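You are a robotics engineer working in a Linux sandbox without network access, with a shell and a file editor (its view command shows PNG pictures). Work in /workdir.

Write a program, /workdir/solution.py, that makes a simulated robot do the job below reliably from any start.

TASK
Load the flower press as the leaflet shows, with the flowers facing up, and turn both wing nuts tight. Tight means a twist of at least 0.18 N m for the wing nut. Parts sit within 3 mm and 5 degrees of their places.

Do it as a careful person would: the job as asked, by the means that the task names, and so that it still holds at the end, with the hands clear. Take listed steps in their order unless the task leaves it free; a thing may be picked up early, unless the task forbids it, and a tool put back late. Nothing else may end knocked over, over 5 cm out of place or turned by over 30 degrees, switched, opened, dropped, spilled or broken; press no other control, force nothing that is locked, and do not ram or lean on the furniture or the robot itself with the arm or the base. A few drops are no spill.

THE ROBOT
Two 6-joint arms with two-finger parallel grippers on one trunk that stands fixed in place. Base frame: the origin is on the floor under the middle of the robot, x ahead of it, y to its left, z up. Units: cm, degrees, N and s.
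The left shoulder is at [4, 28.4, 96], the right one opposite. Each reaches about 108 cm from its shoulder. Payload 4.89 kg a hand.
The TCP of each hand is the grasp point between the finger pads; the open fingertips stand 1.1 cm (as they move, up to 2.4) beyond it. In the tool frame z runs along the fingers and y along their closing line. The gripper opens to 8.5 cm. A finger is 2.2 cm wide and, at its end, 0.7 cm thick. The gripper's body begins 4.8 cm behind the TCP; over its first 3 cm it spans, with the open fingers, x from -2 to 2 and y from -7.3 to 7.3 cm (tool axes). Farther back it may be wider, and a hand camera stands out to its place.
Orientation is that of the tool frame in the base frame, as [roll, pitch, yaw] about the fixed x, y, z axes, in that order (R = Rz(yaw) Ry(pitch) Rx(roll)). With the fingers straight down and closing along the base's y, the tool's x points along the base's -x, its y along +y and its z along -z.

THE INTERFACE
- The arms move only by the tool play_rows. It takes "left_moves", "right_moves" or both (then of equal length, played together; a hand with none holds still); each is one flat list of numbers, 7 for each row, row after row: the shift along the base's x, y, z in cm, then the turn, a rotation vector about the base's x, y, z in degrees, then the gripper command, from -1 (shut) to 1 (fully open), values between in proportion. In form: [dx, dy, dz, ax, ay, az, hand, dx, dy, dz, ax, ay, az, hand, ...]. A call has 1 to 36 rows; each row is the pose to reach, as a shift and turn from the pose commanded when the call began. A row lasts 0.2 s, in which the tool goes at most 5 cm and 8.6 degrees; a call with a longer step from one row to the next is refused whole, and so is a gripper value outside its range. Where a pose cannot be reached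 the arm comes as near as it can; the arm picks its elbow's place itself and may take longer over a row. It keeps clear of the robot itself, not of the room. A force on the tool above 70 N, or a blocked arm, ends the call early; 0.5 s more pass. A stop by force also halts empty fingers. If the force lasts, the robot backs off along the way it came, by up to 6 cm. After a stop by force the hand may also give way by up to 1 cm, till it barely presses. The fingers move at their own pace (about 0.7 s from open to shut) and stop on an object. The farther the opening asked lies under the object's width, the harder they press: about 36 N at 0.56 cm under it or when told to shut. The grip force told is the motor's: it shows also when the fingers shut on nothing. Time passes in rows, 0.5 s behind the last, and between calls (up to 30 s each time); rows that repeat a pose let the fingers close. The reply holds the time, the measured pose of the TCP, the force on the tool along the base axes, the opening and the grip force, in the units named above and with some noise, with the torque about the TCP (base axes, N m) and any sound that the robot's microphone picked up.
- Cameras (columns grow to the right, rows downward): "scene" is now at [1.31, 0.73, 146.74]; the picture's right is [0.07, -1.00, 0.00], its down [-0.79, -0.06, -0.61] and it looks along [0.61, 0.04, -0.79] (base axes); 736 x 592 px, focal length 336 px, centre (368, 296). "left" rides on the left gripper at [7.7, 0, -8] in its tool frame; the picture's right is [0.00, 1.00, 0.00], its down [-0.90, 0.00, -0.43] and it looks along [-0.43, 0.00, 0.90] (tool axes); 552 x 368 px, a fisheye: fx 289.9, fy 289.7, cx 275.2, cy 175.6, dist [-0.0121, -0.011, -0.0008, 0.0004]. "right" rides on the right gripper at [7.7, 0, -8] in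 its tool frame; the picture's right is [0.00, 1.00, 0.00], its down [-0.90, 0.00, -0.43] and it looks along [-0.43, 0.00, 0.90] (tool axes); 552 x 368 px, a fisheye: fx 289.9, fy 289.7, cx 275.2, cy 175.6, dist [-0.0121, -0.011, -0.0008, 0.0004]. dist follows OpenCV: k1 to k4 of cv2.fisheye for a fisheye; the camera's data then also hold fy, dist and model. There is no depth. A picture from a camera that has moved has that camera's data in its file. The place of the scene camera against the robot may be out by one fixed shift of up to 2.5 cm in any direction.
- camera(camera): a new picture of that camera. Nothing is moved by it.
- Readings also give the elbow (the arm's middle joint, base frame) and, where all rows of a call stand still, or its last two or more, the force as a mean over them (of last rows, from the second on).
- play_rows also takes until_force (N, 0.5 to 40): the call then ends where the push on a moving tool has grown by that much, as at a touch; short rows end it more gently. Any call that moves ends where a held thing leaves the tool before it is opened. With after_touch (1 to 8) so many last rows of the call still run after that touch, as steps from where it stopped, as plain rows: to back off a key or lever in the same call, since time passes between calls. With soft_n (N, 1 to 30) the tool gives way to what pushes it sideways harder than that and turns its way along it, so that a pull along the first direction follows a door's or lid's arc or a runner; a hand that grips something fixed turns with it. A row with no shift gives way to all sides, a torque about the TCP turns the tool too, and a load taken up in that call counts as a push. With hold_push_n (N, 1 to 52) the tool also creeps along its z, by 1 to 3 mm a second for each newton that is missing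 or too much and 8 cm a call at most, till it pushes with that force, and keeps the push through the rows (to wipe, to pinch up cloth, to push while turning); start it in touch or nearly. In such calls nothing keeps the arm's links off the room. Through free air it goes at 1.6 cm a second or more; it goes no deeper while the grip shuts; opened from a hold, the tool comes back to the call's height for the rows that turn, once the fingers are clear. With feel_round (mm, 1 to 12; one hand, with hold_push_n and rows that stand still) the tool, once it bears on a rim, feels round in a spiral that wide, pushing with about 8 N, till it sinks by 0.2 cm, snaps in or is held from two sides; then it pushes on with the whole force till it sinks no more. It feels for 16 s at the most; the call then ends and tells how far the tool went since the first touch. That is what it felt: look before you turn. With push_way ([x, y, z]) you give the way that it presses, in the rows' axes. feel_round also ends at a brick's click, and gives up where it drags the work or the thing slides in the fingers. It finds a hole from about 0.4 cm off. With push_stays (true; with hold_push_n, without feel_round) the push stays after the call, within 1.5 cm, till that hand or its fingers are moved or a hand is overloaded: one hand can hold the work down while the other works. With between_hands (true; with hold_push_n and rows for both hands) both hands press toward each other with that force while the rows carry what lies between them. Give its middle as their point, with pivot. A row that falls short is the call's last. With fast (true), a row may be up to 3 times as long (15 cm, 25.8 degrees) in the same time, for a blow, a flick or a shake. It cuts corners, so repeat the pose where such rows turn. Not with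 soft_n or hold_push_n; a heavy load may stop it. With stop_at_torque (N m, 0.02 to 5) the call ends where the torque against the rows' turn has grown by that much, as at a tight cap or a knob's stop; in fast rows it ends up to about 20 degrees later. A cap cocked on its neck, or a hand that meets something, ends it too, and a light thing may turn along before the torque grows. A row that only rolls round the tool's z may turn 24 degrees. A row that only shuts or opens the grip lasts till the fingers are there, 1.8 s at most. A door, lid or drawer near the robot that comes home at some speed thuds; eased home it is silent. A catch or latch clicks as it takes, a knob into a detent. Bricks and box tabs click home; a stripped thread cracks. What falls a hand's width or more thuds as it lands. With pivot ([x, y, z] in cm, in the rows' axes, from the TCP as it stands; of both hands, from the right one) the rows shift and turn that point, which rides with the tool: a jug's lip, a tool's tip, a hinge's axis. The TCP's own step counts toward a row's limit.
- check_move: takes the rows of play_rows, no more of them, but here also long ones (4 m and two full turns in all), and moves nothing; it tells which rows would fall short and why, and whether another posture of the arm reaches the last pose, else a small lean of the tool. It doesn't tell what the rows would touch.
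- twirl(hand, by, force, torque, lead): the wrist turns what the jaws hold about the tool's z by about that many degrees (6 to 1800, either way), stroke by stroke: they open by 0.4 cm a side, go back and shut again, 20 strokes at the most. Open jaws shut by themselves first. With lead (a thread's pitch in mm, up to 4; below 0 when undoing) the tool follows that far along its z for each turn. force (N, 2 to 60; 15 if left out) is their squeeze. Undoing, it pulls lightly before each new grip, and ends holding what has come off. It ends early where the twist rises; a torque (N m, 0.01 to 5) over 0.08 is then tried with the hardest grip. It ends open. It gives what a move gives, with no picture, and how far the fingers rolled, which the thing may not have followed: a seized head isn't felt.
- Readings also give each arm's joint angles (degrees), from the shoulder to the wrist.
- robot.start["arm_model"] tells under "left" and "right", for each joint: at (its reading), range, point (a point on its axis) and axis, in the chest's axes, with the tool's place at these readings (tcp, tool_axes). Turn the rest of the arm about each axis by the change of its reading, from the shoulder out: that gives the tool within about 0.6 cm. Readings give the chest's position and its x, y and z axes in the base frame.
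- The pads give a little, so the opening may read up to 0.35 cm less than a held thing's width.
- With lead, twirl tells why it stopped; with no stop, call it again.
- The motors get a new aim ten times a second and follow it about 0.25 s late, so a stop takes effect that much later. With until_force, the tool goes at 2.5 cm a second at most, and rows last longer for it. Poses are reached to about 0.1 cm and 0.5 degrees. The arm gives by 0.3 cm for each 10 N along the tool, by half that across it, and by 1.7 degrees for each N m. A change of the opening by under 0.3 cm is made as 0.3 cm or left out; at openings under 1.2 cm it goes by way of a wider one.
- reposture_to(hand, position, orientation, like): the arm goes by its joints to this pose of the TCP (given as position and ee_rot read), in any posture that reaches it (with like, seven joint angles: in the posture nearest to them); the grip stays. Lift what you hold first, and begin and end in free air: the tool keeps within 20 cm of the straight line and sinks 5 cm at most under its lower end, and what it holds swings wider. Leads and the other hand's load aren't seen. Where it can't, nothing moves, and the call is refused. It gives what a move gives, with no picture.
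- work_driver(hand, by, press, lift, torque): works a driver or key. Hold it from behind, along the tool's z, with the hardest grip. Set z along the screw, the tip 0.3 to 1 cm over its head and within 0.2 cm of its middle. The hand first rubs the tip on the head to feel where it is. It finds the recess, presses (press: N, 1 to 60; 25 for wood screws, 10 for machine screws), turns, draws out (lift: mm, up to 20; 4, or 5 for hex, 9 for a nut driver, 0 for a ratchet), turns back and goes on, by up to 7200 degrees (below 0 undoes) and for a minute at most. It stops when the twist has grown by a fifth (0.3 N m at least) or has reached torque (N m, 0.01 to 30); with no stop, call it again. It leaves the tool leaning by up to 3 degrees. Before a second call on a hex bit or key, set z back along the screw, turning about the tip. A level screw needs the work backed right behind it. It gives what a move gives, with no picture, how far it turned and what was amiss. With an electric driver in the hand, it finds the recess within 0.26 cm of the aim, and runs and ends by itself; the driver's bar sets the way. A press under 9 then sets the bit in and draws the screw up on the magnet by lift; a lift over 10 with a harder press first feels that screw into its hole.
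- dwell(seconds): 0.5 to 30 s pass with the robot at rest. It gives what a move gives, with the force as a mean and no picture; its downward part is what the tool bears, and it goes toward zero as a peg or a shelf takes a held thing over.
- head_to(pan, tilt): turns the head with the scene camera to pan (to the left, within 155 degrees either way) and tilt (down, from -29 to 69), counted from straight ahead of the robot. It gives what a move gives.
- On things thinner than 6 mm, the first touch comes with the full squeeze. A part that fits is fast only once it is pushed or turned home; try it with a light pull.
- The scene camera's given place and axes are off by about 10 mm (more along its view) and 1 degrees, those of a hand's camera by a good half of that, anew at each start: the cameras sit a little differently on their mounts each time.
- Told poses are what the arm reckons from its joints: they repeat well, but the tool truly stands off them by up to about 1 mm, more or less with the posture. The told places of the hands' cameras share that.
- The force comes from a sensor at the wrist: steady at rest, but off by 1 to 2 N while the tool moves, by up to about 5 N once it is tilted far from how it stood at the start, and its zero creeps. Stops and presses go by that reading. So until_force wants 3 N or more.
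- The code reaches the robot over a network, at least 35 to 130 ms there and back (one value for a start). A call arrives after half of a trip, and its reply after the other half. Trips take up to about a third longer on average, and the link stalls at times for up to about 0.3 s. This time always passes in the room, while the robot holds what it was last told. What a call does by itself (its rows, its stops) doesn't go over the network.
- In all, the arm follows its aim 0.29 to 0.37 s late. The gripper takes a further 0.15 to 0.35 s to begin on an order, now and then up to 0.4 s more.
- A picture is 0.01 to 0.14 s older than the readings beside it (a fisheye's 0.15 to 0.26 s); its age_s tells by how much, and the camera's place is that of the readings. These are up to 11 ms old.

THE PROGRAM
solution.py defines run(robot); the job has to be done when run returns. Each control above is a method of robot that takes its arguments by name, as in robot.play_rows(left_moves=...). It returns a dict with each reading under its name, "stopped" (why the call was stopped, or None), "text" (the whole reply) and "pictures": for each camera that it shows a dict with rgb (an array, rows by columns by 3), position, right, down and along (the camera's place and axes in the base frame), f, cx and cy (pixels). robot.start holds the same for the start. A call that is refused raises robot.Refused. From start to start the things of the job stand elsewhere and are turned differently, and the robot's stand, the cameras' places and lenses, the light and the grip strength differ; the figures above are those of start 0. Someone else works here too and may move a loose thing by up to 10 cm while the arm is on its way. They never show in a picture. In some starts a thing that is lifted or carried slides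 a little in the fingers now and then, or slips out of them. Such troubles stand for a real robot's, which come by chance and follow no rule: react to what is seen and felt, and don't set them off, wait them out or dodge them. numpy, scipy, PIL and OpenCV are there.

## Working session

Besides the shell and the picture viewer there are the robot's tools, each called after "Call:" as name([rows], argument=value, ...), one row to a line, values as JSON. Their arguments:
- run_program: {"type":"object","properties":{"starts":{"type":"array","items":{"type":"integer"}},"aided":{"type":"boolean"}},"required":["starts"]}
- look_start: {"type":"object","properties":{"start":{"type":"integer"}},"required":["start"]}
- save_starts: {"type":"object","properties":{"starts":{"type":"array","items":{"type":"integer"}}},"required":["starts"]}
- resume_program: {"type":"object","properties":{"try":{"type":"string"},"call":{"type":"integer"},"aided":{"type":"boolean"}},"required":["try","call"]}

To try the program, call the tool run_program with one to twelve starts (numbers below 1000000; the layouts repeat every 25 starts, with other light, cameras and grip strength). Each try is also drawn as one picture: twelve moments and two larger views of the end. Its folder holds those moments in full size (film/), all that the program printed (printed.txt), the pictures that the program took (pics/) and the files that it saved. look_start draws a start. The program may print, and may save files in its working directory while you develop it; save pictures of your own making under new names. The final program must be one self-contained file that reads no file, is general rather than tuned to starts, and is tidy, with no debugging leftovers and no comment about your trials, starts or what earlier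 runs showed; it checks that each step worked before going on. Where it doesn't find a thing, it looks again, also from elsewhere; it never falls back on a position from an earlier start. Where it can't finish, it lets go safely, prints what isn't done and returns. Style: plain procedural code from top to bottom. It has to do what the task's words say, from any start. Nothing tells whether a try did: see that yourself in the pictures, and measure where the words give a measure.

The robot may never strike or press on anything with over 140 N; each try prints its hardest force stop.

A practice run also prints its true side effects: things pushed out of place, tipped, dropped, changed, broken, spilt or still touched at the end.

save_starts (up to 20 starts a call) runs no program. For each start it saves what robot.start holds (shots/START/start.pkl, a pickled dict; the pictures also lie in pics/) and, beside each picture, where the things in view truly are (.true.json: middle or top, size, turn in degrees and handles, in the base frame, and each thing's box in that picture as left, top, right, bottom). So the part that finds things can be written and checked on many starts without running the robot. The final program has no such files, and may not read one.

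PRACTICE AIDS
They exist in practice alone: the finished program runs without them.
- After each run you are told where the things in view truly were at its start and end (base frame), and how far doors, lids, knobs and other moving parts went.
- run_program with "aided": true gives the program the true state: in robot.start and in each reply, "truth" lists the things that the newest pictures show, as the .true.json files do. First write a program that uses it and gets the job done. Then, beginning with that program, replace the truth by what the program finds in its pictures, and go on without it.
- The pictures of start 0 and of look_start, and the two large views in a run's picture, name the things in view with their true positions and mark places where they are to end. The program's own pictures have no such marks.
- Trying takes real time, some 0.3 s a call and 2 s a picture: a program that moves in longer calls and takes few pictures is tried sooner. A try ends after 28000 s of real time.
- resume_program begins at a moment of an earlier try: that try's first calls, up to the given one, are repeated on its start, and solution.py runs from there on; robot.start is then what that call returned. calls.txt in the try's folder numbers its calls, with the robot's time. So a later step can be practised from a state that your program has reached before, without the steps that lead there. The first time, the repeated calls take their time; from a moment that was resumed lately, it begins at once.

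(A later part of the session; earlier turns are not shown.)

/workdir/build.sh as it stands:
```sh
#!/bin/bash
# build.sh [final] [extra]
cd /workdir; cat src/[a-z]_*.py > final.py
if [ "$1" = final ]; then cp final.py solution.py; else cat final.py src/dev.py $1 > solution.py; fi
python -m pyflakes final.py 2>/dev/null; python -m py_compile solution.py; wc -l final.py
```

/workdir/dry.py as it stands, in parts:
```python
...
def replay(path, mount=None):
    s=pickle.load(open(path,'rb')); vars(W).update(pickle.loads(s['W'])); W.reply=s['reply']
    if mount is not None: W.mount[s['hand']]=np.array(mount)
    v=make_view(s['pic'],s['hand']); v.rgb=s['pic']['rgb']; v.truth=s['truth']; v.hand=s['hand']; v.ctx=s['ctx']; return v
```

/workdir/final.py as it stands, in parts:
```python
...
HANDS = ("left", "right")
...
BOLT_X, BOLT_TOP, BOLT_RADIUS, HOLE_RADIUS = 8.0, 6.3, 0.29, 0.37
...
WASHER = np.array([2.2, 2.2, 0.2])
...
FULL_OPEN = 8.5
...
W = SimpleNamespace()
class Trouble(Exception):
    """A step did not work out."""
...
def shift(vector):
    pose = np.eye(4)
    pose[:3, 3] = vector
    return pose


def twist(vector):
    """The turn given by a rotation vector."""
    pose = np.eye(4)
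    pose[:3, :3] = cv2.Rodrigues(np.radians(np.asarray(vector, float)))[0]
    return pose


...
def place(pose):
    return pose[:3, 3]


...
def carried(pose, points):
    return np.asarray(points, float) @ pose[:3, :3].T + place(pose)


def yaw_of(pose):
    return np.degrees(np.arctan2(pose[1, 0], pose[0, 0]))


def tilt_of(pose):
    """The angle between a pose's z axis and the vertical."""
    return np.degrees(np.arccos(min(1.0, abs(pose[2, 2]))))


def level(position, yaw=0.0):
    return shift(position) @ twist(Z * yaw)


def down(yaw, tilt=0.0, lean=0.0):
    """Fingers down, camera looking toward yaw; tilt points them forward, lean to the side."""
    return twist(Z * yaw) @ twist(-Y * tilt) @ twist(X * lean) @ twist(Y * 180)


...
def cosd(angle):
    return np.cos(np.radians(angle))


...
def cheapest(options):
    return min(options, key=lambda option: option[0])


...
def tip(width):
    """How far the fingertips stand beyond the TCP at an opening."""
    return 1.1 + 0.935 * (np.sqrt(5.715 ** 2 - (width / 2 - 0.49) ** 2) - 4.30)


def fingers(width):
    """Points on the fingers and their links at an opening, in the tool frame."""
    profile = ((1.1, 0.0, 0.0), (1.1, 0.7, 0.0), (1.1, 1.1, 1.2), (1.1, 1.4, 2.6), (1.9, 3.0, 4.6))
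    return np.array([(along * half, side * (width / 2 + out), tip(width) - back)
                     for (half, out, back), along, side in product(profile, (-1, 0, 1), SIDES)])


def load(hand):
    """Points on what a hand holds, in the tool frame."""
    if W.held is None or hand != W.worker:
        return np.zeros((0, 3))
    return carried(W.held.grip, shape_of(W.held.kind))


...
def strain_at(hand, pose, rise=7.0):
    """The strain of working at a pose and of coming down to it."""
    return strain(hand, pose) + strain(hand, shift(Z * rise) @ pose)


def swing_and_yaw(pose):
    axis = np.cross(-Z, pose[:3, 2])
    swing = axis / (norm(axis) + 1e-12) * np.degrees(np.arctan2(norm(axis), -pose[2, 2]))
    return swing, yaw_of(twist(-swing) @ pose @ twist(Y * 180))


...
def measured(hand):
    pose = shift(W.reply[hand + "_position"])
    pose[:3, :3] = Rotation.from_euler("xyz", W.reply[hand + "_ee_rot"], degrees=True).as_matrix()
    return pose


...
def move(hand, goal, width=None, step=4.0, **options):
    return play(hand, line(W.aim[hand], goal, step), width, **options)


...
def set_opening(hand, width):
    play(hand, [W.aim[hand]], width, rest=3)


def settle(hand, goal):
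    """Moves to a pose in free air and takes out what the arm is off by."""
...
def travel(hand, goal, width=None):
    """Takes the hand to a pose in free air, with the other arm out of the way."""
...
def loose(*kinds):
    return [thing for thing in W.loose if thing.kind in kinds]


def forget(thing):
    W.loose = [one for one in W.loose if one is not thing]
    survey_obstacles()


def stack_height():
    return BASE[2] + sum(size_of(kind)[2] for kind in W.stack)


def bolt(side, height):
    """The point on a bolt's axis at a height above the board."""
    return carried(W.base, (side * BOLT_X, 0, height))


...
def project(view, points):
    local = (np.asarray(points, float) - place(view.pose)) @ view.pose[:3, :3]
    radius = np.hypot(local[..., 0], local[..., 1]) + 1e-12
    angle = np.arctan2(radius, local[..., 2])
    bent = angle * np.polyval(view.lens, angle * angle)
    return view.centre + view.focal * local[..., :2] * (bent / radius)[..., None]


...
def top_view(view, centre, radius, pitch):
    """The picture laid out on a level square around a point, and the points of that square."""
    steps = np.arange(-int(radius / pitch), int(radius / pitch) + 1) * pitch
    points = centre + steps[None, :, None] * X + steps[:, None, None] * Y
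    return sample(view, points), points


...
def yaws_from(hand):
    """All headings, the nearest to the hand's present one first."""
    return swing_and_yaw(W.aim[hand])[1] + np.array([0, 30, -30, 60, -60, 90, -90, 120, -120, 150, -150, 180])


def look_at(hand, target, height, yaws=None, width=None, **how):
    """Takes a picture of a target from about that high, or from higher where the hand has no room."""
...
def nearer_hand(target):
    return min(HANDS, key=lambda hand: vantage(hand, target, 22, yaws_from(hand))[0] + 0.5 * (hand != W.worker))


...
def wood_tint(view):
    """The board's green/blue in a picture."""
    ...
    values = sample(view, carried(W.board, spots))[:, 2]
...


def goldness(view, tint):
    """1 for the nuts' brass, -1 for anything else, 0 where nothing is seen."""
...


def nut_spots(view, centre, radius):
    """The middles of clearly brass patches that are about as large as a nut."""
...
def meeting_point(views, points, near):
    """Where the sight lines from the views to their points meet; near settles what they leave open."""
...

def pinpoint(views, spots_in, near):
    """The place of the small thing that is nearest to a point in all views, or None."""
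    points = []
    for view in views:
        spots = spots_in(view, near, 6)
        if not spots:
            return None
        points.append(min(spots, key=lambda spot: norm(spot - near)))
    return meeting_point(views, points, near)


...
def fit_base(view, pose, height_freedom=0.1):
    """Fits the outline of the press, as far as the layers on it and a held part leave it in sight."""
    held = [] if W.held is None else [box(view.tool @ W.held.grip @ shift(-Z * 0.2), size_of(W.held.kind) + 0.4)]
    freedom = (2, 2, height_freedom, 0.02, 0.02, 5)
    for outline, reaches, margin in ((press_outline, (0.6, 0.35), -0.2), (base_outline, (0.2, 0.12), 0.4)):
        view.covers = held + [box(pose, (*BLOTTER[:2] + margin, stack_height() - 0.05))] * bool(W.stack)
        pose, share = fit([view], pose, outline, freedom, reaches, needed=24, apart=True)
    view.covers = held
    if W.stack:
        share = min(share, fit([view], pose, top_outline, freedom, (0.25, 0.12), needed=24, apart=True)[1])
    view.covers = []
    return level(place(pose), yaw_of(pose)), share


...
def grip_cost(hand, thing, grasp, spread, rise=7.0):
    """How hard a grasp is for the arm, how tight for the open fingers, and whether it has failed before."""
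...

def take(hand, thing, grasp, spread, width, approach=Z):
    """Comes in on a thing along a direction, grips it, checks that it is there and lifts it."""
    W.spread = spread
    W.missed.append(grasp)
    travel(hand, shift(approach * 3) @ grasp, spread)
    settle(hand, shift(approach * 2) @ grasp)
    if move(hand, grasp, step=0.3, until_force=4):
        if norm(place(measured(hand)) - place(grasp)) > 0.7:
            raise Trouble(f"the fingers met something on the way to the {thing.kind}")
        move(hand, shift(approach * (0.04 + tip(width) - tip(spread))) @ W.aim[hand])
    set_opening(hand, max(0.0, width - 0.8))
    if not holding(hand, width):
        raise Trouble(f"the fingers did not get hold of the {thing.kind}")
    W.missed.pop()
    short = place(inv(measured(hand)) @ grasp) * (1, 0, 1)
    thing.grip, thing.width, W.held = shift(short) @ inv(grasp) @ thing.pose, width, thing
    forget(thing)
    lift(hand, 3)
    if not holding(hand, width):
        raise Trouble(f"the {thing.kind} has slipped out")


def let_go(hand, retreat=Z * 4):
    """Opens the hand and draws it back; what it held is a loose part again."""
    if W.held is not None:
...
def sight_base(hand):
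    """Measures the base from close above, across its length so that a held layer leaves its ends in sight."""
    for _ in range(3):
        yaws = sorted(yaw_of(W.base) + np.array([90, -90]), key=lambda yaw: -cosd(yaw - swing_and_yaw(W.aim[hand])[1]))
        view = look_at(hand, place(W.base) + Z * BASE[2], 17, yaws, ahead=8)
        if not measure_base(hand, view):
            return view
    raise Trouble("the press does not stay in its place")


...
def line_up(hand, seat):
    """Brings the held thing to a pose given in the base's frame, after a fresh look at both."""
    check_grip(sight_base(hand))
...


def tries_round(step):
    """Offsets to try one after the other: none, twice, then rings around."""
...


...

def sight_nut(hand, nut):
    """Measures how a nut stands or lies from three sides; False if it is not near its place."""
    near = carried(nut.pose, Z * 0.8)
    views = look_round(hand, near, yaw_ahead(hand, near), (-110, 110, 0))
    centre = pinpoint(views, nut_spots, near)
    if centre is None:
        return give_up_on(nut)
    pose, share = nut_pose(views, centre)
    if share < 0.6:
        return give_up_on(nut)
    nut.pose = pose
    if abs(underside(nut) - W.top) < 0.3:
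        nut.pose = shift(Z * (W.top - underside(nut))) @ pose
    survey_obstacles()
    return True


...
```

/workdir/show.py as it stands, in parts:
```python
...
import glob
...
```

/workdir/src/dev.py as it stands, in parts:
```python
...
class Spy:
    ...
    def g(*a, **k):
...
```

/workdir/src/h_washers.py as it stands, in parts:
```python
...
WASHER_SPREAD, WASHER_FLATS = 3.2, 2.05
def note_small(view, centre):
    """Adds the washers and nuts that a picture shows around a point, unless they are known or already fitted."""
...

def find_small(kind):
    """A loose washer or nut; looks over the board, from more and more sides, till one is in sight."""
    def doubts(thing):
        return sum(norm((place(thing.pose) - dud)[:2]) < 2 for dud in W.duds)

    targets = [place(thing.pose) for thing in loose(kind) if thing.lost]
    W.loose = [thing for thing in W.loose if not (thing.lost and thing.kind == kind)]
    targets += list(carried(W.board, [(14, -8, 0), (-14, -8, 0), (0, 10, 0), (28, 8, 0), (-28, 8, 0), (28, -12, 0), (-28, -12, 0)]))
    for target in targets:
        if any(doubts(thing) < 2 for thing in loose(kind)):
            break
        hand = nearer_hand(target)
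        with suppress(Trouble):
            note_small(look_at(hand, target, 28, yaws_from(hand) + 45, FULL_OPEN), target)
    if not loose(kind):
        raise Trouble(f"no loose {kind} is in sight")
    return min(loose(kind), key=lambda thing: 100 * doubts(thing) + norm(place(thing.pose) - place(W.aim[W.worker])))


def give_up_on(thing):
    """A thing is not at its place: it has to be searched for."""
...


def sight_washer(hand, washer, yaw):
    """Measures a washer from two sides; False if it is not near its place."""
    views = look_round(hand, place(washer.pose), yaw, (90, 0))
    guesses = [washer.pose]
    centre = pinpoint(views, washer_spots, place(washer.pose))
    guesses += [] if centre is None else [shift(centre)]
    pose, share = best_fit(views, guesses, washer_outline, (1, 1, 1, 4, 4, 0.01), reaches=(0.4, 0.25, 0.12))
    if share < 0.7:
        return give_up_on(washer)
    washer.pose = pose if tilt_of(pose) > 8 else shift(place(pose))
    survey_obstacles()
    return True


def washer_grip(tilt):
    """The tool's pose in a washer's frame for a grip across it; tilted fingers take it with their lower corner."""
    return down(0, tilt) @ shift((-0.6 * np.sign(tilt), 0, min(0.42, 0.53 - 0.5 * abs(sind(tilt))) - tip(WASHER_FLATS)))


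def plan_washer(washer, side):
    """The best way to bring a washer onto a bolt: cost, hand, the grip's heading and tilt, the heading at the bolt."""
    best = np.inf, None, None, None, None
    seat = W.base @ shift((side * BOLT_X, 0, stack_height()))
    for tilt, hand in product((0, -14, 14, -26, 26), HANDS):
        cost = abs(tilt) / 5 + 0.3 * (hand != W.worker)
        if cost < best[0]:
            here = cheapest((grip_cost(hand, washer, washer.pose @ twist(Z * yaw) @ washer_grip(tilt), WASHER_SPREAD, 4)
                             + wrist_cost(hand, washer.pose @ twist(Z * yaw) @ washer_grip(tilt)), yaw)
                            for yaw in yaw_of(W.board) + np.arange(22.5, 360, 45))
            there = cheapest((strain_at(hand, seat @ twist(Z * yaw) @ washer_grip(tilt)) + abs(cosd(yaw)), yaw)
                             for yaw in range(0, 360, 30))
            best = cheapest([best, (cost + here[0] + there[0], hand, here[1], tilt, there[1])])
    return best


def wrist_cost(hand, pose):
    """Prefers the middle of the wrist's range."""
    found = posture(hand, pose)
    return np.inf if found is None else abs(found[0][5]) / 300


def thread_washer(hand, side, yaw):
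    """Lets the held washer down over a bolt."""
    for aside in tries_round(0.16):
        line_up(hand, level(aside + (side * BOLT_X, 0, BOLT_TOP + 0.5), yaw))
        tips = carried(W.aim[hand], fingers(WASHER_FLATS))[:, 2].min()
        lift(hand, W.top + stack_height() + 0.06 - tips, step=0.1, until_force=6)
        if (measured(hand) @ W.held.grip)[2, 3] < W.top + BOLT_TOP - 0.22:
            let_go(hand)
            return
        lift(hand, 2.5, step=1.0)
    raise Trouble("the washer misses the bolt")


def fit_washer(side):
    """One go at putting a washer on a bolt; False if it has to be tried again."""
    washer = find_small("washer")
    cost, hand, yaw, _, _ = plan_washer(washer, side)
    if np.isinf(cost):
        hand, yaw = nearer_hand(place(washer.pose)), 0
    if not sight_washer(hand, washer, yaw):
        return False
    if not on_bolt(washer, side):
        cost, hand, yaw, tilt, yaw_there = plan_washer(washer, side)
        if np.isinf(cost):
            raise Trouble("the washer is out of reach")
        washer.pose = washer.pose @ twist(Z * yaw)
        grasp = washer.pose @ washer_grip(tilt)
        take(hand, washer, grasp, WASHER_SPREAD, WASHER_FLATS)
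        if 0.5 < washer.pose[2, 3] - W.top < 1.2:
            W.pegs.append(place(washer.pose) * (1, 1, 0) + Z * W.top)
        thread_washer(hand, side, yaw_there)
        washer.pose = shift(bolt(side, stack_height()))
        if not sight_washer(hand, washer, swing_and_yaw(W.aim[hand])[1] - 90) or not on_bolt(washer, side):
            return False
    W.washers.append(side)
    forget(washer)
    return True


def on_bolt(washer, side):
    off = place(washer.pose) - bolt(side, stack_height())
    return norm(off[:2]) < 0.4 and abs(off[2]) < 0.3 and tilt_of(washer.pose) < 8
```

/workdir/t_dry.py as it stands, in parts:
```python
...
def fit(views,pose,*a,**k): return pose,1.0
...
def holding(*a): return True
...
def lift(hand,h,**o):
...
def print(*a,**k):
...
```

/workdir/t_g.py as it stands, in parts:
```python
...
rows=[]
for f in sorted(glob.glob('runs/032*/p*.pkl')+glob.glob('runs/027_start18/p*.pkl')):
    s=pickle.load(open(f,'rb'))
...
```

```bash
cd /workdir && cp -r src src_v2 && cat > ed.py <<'E'
def sub(f,a,b):
    f='/workdir/src/'+f+'.py'; s=open(f).read(); assert s.count(a)==1,(f,a,s.count(a)); open(f,'w').write(s.replace(a,b))
def redo(f,name,new):
    import re
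    f='/workdir/src/'+f+'.py'; s=open(f).read(); m=re.search(r'^def '+name+r'\(.*?(?=^\S|\Z)',s[:],re.S|re.M)
    m=re.search(r'^def '+name+r'\(.*\n(?:(?:[ \t].*)?\n)*',s,re.M); open(f,'w').write(s[:m.start()]+(new.strip('\n')+'\n\n\n' if new else '')+s[m.end():])
E
grep -n "nut\|Trying" runs/032_start110/printed.txt | cut -c1-220 | tail -32
```

```text
21:Trying again: the press is not at its place
46:[225 p53] find_small [('washer', [85.2, -33.0, 75.6]), ('washer', [79.5, -27.2, 75.6]), ('nut', [72.3, -7.4, 74.7]), ('nut', [66.3, 0.5, 74.7])]
53:[249 p58] find_small [('washer', [85.2, -33.0, 75.6]), ('nut', [72.3, -7.4, 74.7]), ('nut', [66.3, 0.5, 74.7])]
60:[274 p63] find_small [('nut', [72.3, -7.4, 74.7]), ('nut', [66.3, 0.5, 74.7])]
61:[284 p66] nut_pose [65.67, -0.31, 75.75] y138.47 t88.4 mid[66.28, 0.4, 75.78] roll -19 q0.94 T[66.3, 0.4, 75.7] y138.0 t90
64:[289 p66] take right nut w1.01 f20.2 tilt 12 q[24.0, 42.0, 0.0, 88.0, 142.0, 90.0, 0.0]
65:[294 p66] start_nut -1 -> False at 703.0
66:[294 p66] find_small [('nut', [72.3, -7.4, 74.7]), ('nut', [63.8, -11.2, 75.7])]
67:[301 p69] nut_pose [63.86, -11.22, 75.71] y139.63 t87.9 mid[64.46, -10.5, 75.75] roll -17 q0.83 T[64.5, -10.5, 75.7] y139.0 t90
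69:[301 p69] start_nut -1 -> False at 720.5
70:[301 p69] find_small [('nut', [72.3, -7.4, 74.7]), ('nut', [63.9, -11.2, 75.7])]
71:[310 p72] start_nut -1 -> False at 746.0
72:[310 p72] find_small [('nut', [72.3, -7.4, 74.7])]
73:[317 p75] nut_pose [71.56, -8.04, 75.7] y120.35 t89.9 mid[72.37, -7.57, 75.7] roll 17 q0.97 T[72.4, -7.5, 75.7] y121.0 t90
75:[324 p75] take left nut w0.97 f21.1 tilt 17 q[25.0, 67.0, 0.0, 31.0, 82.0, 85.0, -97.0]
76:[332 p75] start_nut -1 -> False at 792.0
77:[332 p75] find_small [('nut', [63.8, -6.9, 75.0])]
78:[339 p78] nut_pose [63.78, -7.01, 75.0] y0.50 t0.0 mid[63.78, -7.01, 75.94] roll 0 q0.71 T[63.8, -7.0, 75.9] y-179.0 t0
80:[345 p78] take left nut w1.4 f20.5 tilt 0 q[30.0, 47.0, 0.0, 74.0, 121.0, 90.0, 8.0]
81:[347 p79] nut_in_hand q0.93
82:[347 p79] check_grip nut d[-0.0, 0.0, 0.0] [-0.0, 0.0, 0.0] world [79.35, 4.53, 83.08] y67.40 t0.3 T[79.4, 4.5, 84.0] y-112.0 t0
83:[350 p79] upward_force 0.6 z84.51 nut [81.26, -5.0, 81.81] y87.20 t0.1
84:[356 p79] upward_force -3.5 z84.02 nut [81.28, -5.04, 81.32] y-97.60 t0.1
85:[359 p79] start_nut -1 -> True at 849.2
86:Stopped: end of test. Not done: starting a nut, running a nut down, starting a nut, running a nut down, tightening a nut, tightening a nut, tightening a nut.
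```

```bash
cd /workdir && sed -n '61,80p' runs/032_start110/printed.txt | cut -c1-200; python show.py 032_start110 3 1 70 71 72 76 77 78
```

```text
[284 p66] nut_pose [65.67, -0.31, 75.75] y138.47 t88.4 mid[66.28, 0.4, 75.78] roll -19 q0.94 T[66.3, 0.4, 75.7] y138.0 t90
[284 p66] plan_standing inf None
[284 p66] plan_shifting 3.3 right
[289 p66] take right nut w1.01 f20.2 tilt 12 q[24.0, 42.0, 0.0, 88.0, 142.0, 90.0, 0.0]
[294 p66] start_nut -1 -> False at 703.0
[294 p66] find_small [('nut', [72.3, -7.4, 74.7]), ('nut', [63.8, -11.2, 75.7])]
[301 p69] nut_pose [63.86, -11.22, 75.71] y139.63 t87.9 mid[64.46, -10.5, 75.75] roll -17 q0.83 T[64.5, -10.5, 75.7] y139.0 t90
[301 p69] plan_standing 1.6 left goal [61.71, -4.81, 75.27] y0.00 t22.0
[301 p69] start_nut -1 -> False at 720.5
[301 p69] find_small [('nut', [72.3, -7.4, 74.7]), ('nut', [63.9, -11.2, 75.7])]
[310 p72] start_nut -1 -> False at 746.0
[310 p72] find_small [('nut', [72.3, -7.4, 74.7])]
[317 p75] nut_pose [71.56, -8.04, 75.7] y120.35 t89.9 mid[72.37, -7.57, 75.7] roll 17 q0.97 T[72.4, -7.5, 75.7] y121.0 t90
[317 p75] plan_standing 3.9 left goal [63.83, -6.94, 75.27] y180.00 t22.0
[324 p75] take left nut w0.97 f21.1 tilt 17 q[25.0, 67.0, 0.0, 31.0, 82.0, 85.0, -97.0]
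[332 p75] start_nut -1 -> False at 792.0
[332 p75] find_small [('nut', [63.8, -6.9, 75.0])]
[339 p78] nut_pose [63.78, -7.01, 75.0] y0.50 t0.0 mid[63.78, -7.01, 75.94] roll 0 q0.71 T[63.8, -7.0, 75.9] y-179.0 t0
[339 p78] plan_threading (np.float64(0.9663988083696563), 'left', -22.5)
[345 p78] take left nut w1.4 f20.5 tilt 0 q[30.0, 47.0, 0.0, 74.0, 121.0, 90.0, 8.0]
```

View /workdir/m.png

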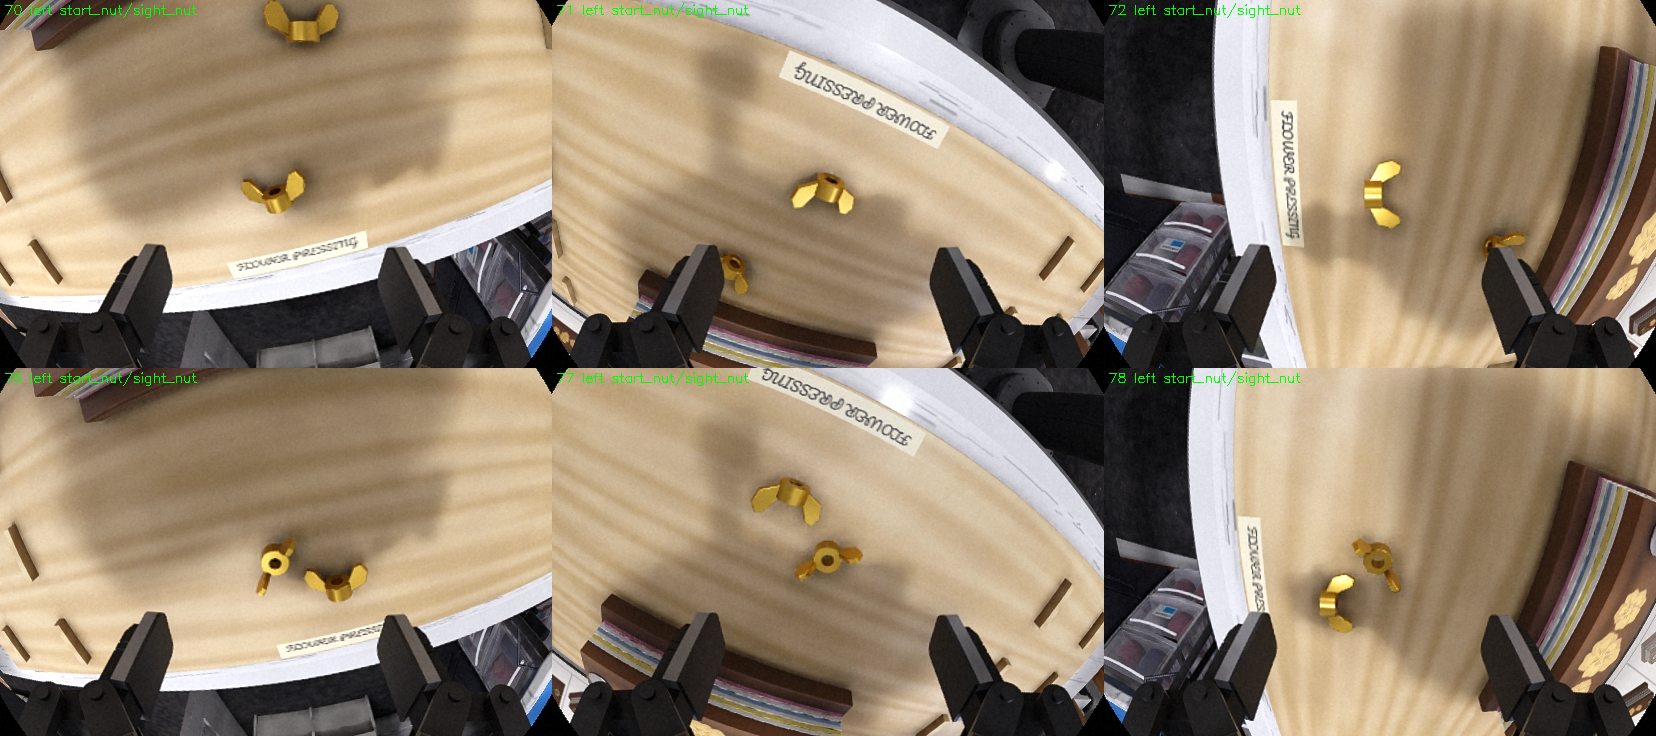

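```bash
cd /workdir && cat > t_n2.py <<'E'
exec(open('dry.py').read())
import glob
ims=[]
for f in sorted(glob.glob('runs/032*/p*.pkl')+glob.glob('runs/027_start18/p*.pkl')):
    s=pickle.load(open(f,'rb'))
    if 'sight_nut' not in s['ctx']: continue
    v=replay(f); t=min([t for t in v.truth if 'nut' in t['name']],key=lambda t:norm(project(v,t['centre'])-(275,195)))
    c=np.array(t['centre']); sp=nut_spots(v,c,6); image,points=top_view(v,c,2.4,.15); g=goldness(v,image)>0
    print(f[9:],len(sp),round(min([norm(x-c) for x in sp],default=9),2),'area',round(g.sum()*.0225,1),'p80',(np.nanpercentile(image[g,2],[50,80])-wood_tint(v)).round(2),'wood',round(wood_tint(v),2),t['tilt'])
    if '110' in f and f[-7:-4] in('070','071','072'): ims.append(cv2.resize(((goldness(v,image)+1)*127).astype(np.uint8),None,fx=8,fy=8,interpolation=0))
cv2.imwrite('m.png',np.hstack(ims))
E
python t_n2.py
```

```text
start18/p068.pkl 2 0.32 area 4.9 p80 [0.85 0.96] wood 0.34 90
start18/p069.pkl 2 0.37 area 4.7 p80 [0.88 1.  ] wood 0.32 90
start18/p070.pkl 2 0.28 area 4.4 p80 [0.83 0.92] wood 0.33 90
start18/p071.pkl 1 0.35 area 4.1 p80 [0.85 1.09] wood 0.35 0
start18/p072.pkl 1 0.36 area 3.8 p80 [0.8  1.02] wood 0.33 0
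start18/p073.pkl 1 0.39 area 3.0 p80 [0.72 0.97] wood 0.34 0
start18/p075.pkl 1 0.37 area 4.6 p80 [0.81 0.91] wood 0.36 90
start18/p076.pkl 1 0.4 area 4.5 p80 [0.82 0.96] wood 0.31 90
start18/p077.pkl 1 0.4 area 4.6 p80 [0.78 0.95] wood 0.33 90
start18/p078.pkl 1 0.17 area 3.6 p80 [0.85 0.95] wood 0.34 90
start18/p079.pkl 1 0.24 area 4.4 p80 [0.86 0.97] wood 0.32 90
start18/p080.pkl 1 0.21 area 4.7 p80 [0.8 0.9] wood 0.34 90
start18/p081.pkl 1 0.25 area 3.5 p80 [0.77 0.98] wood 0.36 0
start18/p082.pkl 1 0.31 area 3.9 p80 [0.8  1.12] wood 0.32 0
start18/p083.pkl 1 0.34 area 3.2 p80 [0.74 0.92] wood 0.34 0
start100/p062.pkl 1 0.29 area 3.4 p80 [0.78 0.95] wood 0.3 0
start100/p063.pkl 1 0.31 area 3.0 p80 [0.69 1.06] wood 0.28 0
start100/p064.pkl 1 0.21 area 4.3 p80 [0.82 1.18] wood 0.28 0
start102/p062.pkl 1 0.29 area 4.5 p80 [0.79 0.94] wood 0.28 90
start102/p063.pkl 1 0.28 area 4.6 p80 [0.79 0.95] wood 0.27 90
start102/p064.pkl 1 0.33 area 4.8 p80 [0.86 0.96] wood 0.28 90
start102/p065.pkl 1 0.23 area 4.2 p80 [0.87 1.11] wood 0.29 0
start102/p066.pkl 1 0.27 area 3.4 p80 [0.67 1.04] wood 0.28 0
start102/p067.pkl 1 0.22 area 3.6 p80 [0.75 0.94] wood 0.28 0
start103/p069.pkl 1 0.24 area 4.3 p80 [0.83 0.92] wood 0.31 90
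start103/p070.pkl 1 0.23 area 5.0 p80 [0.8  0.87] wood 0.32 90
start103/p071.pkl 1 0.24 area 5.0 p80 [0.81 0.87] wood 0.32 90
start103/p072.pkl 1 0.28 area 4.0 p80 [0.81 0.89] wood 0.31 90
start103/p073.pkl 1 0.21 area 4.8 p80 [0.81 0.89] wood 0.3 90
start103/p074.pkl 1 0.2 area 4.7 p80 [0.82 0.88] wood 0.31 90
start103/p075.pkl 1 0.13 area 4.2 p80 [0.83 0.92] wood 0.34 90
start103/p076.pkl 1 0.29 area 4.4 p80 [0.78 0.93] wood 0.35 90
start103/p077.pkl 1 0.28 area 4.3 p80 [0.81 0.89] wood 0.36 90
start103/p078.pkl 1 0.18 area 3.0 p80 [0.74 1.05] wood 0.33 0
start103/p079.pkl 1 0.2 area 3.4 p80 [0.78 0.99] wood 0.34 0
start103/p080.pkl 1 0.15 area 4.2 p80 [0.86 1.12] wood 0.35 0
start105/p065.pkl 1 0.35 area 3.8 p80 [0.77 0.86] wood 0.26 90
start105/p066.pkl 1 0.39 area 4.9 p80 [0.78 0.86] wood 0.26 90
start105/p067.pkl 1 0.34 area 4.6 p80 [0.77 0.85] wood 0.3 90
start105/p068.pkl 1 0.28 area 3.2 p80 [0.72 0.89] wood 0.27 0
start105/p069.pkl 1 0.29 area 3.2 p80 [0.74 0.85] wood 0.27 0
start105/p070.pkl 1 0.3 area 4.2 p80 [0.78 1.06] wood 0.29 0
start106/p078.pkl 2 0.38 area 4.4 p80 [0.85 0.94] wood 0.27 90
start106/p079.pkl 2 0.33 area 4.6 p80 [0.87 0.96] wood 0.27 90
start106/p080.pkl 2 0.35 area 4.2 p80 [0.79 0.85] wood 0.3 90
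start106/p081.pkl 1 0.28 area 3.3 p80 [0.64 0.99] wood 0.27 0
start106/p082.pkl 1 0.19 area 4.1 p80 [0.8 1.1] wood 0.3 0
start106/p083.pkl 1 0.22 area 3.4 p80 [0.79 0.95] wood 0.31 0
start110/p064.pkl 1 0.1 area 5.2 p80 [0.74 0.9 ] wood 0.25 90
start110/p065.pkl 1 0.03 area 4.6 p80 [0.81 0.95] wood 0.25 90
start110/p066.pkl 1 0.19 area 5.1 p80 [0.72 0.88] wood 0.26 90
start110/p067.pkl 1 0.55 area 3.8 p80 [0.81 0.99] wood 0.27 90
start110/p068.pkl 1 0.12 area 3.8 p80 [0.87 1.01] wood 0.25 90
start110/p069.pkl 1 0.18 area 5.1 p80 [0.72 0.88] wood 0.26 90
start110/p070.pkl 1 0.13 area 4.5 p80 [0.7  0.89] wood 0.21 90
start110/p071.pkl 1 0.15 area 4.3 p80 [0.52 0.86] wood 0.21 90
start110/p072.pkl 0 9 area 3.6 p80 [0.54 0.69] wood 0.24 90
start110/p073.pkl 1 0.03 area 4.8 p80 [0.83 0.97] wood 0.21 90
start110/p074.pkl 1 0.17 area 4.6 p80 [0.84 0.92] wood 0.2 90
start110/p075.pkl 1 0.13 area 4.5 p80 [0.81 0.88] wood 0.21 90
start110/p076.pkl 2 0.19 area 4.2 p80 [0.63 0.97] wood 0.21 0
start110/p077.pkl 2 0.18 area 4.3 p80 [0.77 1.13] wood 0.21 0
start110/p078.pkl 2 0.25 area 4.0 p80 [0.74 0.89] wood 0.23 0
```

```bash
cd /workdir && cat > e1.py <<'E'
from ed import *
redo('d_small','pinpoint','''
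def pinpoint(views, spots_in, near):
    """The place of the small thing that is nearest to a point, if two views or more show it, or None."""
    sightings = [(view, min(spots, key=lambda spot: norm(spot - near)))
                 for view in views for spots in [spots_in(view, near, 6)] if spots]
    return meeting_point(*zip(*sightings), near) if len(sightings) > 1 else None
''')
sub('e_survey',"share = min(share, fit([view], pose, top_outline, freedom, (0.25, 0.12), needed=24, apart=True)[1])",
 "share = min(share, 0.15 + fit([view], pose, top_outline, freedom, (0.25, 0.12), needed=24)[1])")
sub('f_grip',"17, yaws, ahead=8)","17, yaws, ahead=13)")
redo('f_grip','take','''
def take(hand, thing, grasp, spread, width, approach=Z):
    """Comes in on a thing along a direction, feeling for what it lies on; grips it, checks that and lifts it."""
    W.spread = spread
    W.missed.append(grasp)
    travel(hand, shift(approach * 3) @ grasp, spread)
    settle(hand, shift(approach * 1.5) @ grasp)
    advance, clear = (tip(width) - tip(spread)) * -(grasp[:3, 2] @ approach), 0.0
    if move(hand, shift(-approach * (advance + 0.2)) @ grasp, step=0.15, until_force=4):
        clear = max(0.0, (place(measured(hand)) - place(grasp)) @ approach + advance + 0.02)
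        if clear > advance + 0.8:
            raise Trouble(f"the fingers met something on the way to the {thing.kind}")
    settle(hand, shift(approach * clear) @ grasp)
    set_opening(hand, max(0.0, width - 0.8))
    if not holding(hand, width):
        raise Trouble(f"the fingers did not get hold of the {thing.kind}")
    W.missed.pop()
    short = place(inv(measured(hand)) @ grasp) * (1, 0, 1)
    thing.grip, thing.width, W.held = shift(short) @ inv(grasp) @ thing.pose, width, thing
    forget(thing)
    lift(hand, 3)
    if not holding(hand, width):
        raise Trouble(f"the {thing.kind} has slipped out")
''')
redo('h_washers','find_small','''
def find_small(kind):
    """A loose washer or nut; looks where one was lost, then over the board from more and more sides."""
    def doubts(thing):
        return sum(norm((place(thing.pose) - dud)[:2]) < 2 for dud in W.duds)

    lost = [place(thing.pose) for thing in loose(kind) if thing.lost]
    W.loose = [thing for thing in W.loose if not (thing.lost and thing.kind == kind)]
    spots = [(14, -8, 0), (-14, -8, 0), (0, 10, 0), (28, 8, 0), (-28, 8, 0), (28, -12, 0), (-28, -12, 0)]
    for count, target in enumerate(lost + list(carried(W.board, spots))):
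        if count >= len(lost) and any(doubts(thing) < 2 for thing in loose(kind)):
            break
        hand = nearer_hand(target)
        with suppress(Trouble):
            note_small(look_at(hand, target, 28, yaws_from(hand) + 45, FULL_OPEN), target)
    if not loose(kind):
        raise Trouble(f"no loose {kind} is in sight")
    return min(loose(kind), key=lambda thing: 100 * doubts(thing) + norm(place(thing.pose) - place(W.aim[W.worker])))
''')
redo('h_washers','washer_grip','''
def washer_grip(tilt):
    """The tool's pose in a washer's frame for a grip across it; tilted fingers take it with their lower corner."""
    corner = np.clip(tilt / 20, -1, 1)
    return shift(Z * (0.12 * abs(corner) - 0.42)) @ down(0, tilt) @ shift((-1.1 * corner, 0, -tip(WASHER_FLATS)))
''')
redo('h_washers','plan_washer','''
def plan_washer(washer, side):
    """The best way to bring a washer onto a bolt: cost, hand, the grip's heading and tilt, the heading at the bolt.

    Fingers that point back let the camera see the washer from above, and only they can pinch one that lies flat.
    """
    best = np.inf, None, None, None, None
    seat = W.base @ shift((side * BOLT_X, 0, stack_height()))
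    tilts = (-35, -45, -26, 0, 26) if on_peg(washer) else (-45, -55, -35, 35, -26)
    for (rank, tilt), hand in product(enumerate(tilts), HANDS):
        cost = rank + 0.3 * (hand != W.worker)
        if cost < best[0]:
            here = cheapest((grip_cost(hand, washer, washer.pose @ twist(Z * yaw) @ washer_grip(tilt), WASHER_SPREAD, 4)
                             + wrist_cost(hand, washer.pose @ twist(Z * yaw) @ washer_grip(tilt)), yaw)
                            for yaw in yaw_of(W.board) - yaw_of(washer.pose) + np.arange(22.5, 360, 45))
            there = cheapest((strain_at(hand, seat @ twist(Z * yaw) @ washer_grip(tilt)) + abs(cosd(yaw)), yaw)
                             for yaw in range(0, 360, 30))
            best = cheapest([best, (cost + here[0] + there[0], hand, here[1], tilt, there[1])])
    return best


def on_peg(washer):
    return 0.5 < washer.pose[2, 3] - W.top < 1.2 and tilt_of(washer.pose) < 8
''')
redo('h_washers','thread_washer','''
def thread_washer(hand, side, yaw):
    """Lets the held washer down over a bolt."""
    for aside in tries_round(0.16):
        line_up(hand, level(aside + (side * BOLT_X, 0, BOLT_TOP + 0.4), yaw))
        tips = carried(W.aim[hand], fingers(WASHER_FLATS))[:, 2].min()
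        lift(hand, W.top + stack_height() + 0.06 - tips, step=0.06, until_force=4)
        if (measured(hand) @ W.held.grip)[2, 3] < W.top + BOLT_TOP - 0.27:
            let_go(hand)
            return
        lift(hand, 2.5, step=1.0)
    raise Trouble("the washer misses the bolt")


def press_flat(hand, side):
    """Pushes a washer that hangs cocked on a bolt down, with a finger on either side of the bolt."""
    gap, seat = 1.0, bolt(side, stack_height() + WASHER[2])
    _, pose = cheapest((strain_at(hand, pose) + wrist_cost(hand, pose), pose)
                       for pose in (shift(seat + Z * tip(gap)) @ down(yaw) for yaw in range(0, 360, 30)))
    travel(hand, shift(Z * 3) @ pose, gap)
    settle(hand, shift(Z * 2) @ pose)
    move(hand, pose, step=0.15, until_force=12)
    lift(hand, 4)
''')
redo('h_washers','fit_washer','''
def fit_washer(side):
    """One go at putting a washer on a bolt; False if it has to be tried again."""
    washer = find_small("washer")
    cost, hand, yaw, _, _ = plan_washer(washer, side)
    if np.isinf(cost):
        hand, yaw = nearer_hand(place(washer.pose)), 0
    if not sight_washer(hand, washer, yaw):
        return False
    if norm((place(washer.pose) - bolt(side, 0))[:2]) > 0.45:
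        cost, hand, yaw, tilt, yaw_there = plan_washer(washer, side)
        if np.isinf(cost):
            give_up_on(washer)
            raise Trouble("the washer is out of reach")
        washer.pose = washer.pose @ twist(Z * yaw)
        take(hand, washer, washer.pose @ washer_grip(tilt), WASHER_SPREAD, WASHER_FLATS)
        if on_peg(washer):
            W.pegs.append(place(washer.pose) * (1, 1, 0) + Z * W.top)
        thread_washer(hand, side, yaw_there)
        washer.pose = shift(bolt(side, stack_height()))
        if not sight_washer(hand, washer, swing_and_yaw(W.aim[hand])[1] - 90):
            return False
    off = place(washer.pose) - bolt(side, stack_height())
    if norm(off[:2]) > 0.45:
        return False
    if abs(off[2]) > 0.3 or tilt_of(washer.pose) > 16:
        press_flat(hand, side)
        washer.pose = shift(bolt(side, stack_height()))
        return False
    W.washers.append(side)
    forget(washer)
    return True
''')
redo('h_washers','on_bolt','')
E
python e1.py; ./build.sh; cat t_dry.py; tail -5 src/h_washers.py | cat -A | tail -4
```

```text
1799 final.py
"""Dry run over layouts; with R as first argument the nuts lie at random places."""
exec(open('dry.py').read())
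import traceback
class Ref(Exception): pass
Fake.Refused=Ref
def look(hand): return SimpleNamespace(hand=hand,tool=measured(hand),pose=measured(hand)@shift(CAMERA),covers=[])
def fit(views,pose,*a,**k): return pose,1.0
def fit_base(view,pose,*a): return pose,1.0
def kind_of(v,pose,size): return min(W.loose,key=lambda c:norm(place(c.pose)-place(pose))).kind
def holding(*a): return True
def check_grip(v): pass
def pinpoint(views,f,near): return near
def nut_pose(views,c):
    n=min(loose('nut'),key=lambda n:norm(place(n.pose)-c)); return n.pose,1.0
_lift=lift
def lift(hand,h,**o):
    _lift(hand,h,**o); return o.get('until_force')==4
UF=[0]
def upward_force(h): UF[0]-=4; return UF[0]
_tn=turn_nut
def turn_nut(side,a,**o):
    _tn(side,a,**o); W.reply[W.worker+'_ft_torque']=[0,0,0.5]; return W.nuts[side].turned>700
_pw=pinch_wings
def pinch_wings(*a): return _pw(*a)[0],0
def cards_seen(hand,views,c): O.append(f'cal{hand[0]}{len(views)}'); return [(v,0,0) for v in views]
def adjust(h,s): return W.loose
_take=take
def take(hand,thing,grasp,*a,**k):
    O.append(f"{thing.kind[:3]}:{hand[0]}"+(f"t{tilt_of(grasp):.0f}" if tilt_of(grasp)>1 else '')+(('W' if a[1]<1.1 else 'H') if thing.kind=='nut' else '')); _take(hand,thing,grasp,*a,**k)
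def give_up_on(t): W.duds.append(place(t.pose)); return False
def recover():
    O.append('!')
    if W.held is not None: raise
def print(*a,**k):
    if a[0]=='Trying again:': O.append('('+a[1][-22:]+')')
    else: sys.stdout.write(' '.join(map(str,a))+'\n'); sys.stdout.flush()
def why(hand,pose):
    f=posture(hand,pose)
    if f is None: return 'unreachable'
    a,fe=f; balls=np.vstack([carried(pose,HAND_BALLS[:,:3]),fe]); room=gaps(balls,W.obstacles)-np.append(HAND_BALLS[:,3],7.0)
    return a.round(0).tolist(),'room',float(room.min().round(1)),int(room.argmin()),'apart',float(norm((balls-W.arm[other(hand)].root)[:,:2],axis=1).min().round(0)),round(float(strain(hand,pose)),1)
bf=lambda p: carried(inv(W.board),place(p)).round(1)
def go(s,rand=False):
    global O,B,th
    th,B,cards,base=layout(s%25); O=[]; t0=time.time(); rng=np.random.default_rng(s)
    for c in cards: c.lost=False
    W.loose=cards; W.base=base; lay_out_board()
    try:
        if rand: W.stack=list(ORDER); W.loose=[]; W.washers=[-1,1]; survey_obstacles()
        else:
            for h in HANDS: calibrate(h)
            O=O[::3]
            for k in ORDER: persist(load_layer,k)
            for x in (22.5,30.5): W.loose.append(SimpleNamespace(kind='washer',pose=shift(carried(B,(x,-12,.8))),lost=False))
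        for t in th:
            if t['name']=='wing nut':
                c,yaw=np.array(t['centre'][:2]),t['yaw']
                while rand:
                    c=np.array(t['centre'][:2])+rng.uniform(-7,7,2); yaw=rng.uniform(0,360)
                    if gaps(np.array([[*c,75.5]]),things_on_board())[0]>2.6 and abs(carried(inv(W.board),(*c,75))[1])<15: break
                if t['tilt']<45: p=level((*c,75),yaw)
                else: p=level((*c,75.72),yaw)@twist(X*90)@twist(Z*rng.choice([-19,19,0]))@shift(-Z*.94)
                W.loose.append(SimpleNamespace(kind='nut',pose=p,lost=False))
        assert len(loose('nut'))==2
        survey_obstacles()
        if not rand:
            for side in SIDES: persist(fit_washer,side)
        for side in SIDES: persist(start_nut,side); persist(run_down,side); O.append('/%.1f'%plan_turning(W.nuts[side].hand,side)[0])
        for side in SIDES: persist(tighten,side)
        for h in HANDS: park(h)
    except Exception as e: O=O[:24]+['FAIL '+repr(e)+' '+' < '.join(f.name for f in traceback.extract_tb(e.__traceback__)[::-1][:7])]
    print(s,' '.join(O),f'rows {W.robot.rows} calls {W.robot.calls} {time.time()-t0:.0f}s')
if __name__=='__main__' and len(sys.argv)>1:
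    for s in sys.argv[1:]:
        if s!='R': go(int(s),sys.argv[1]=='R')
    forget(washer)$
    return True$
$
$
```

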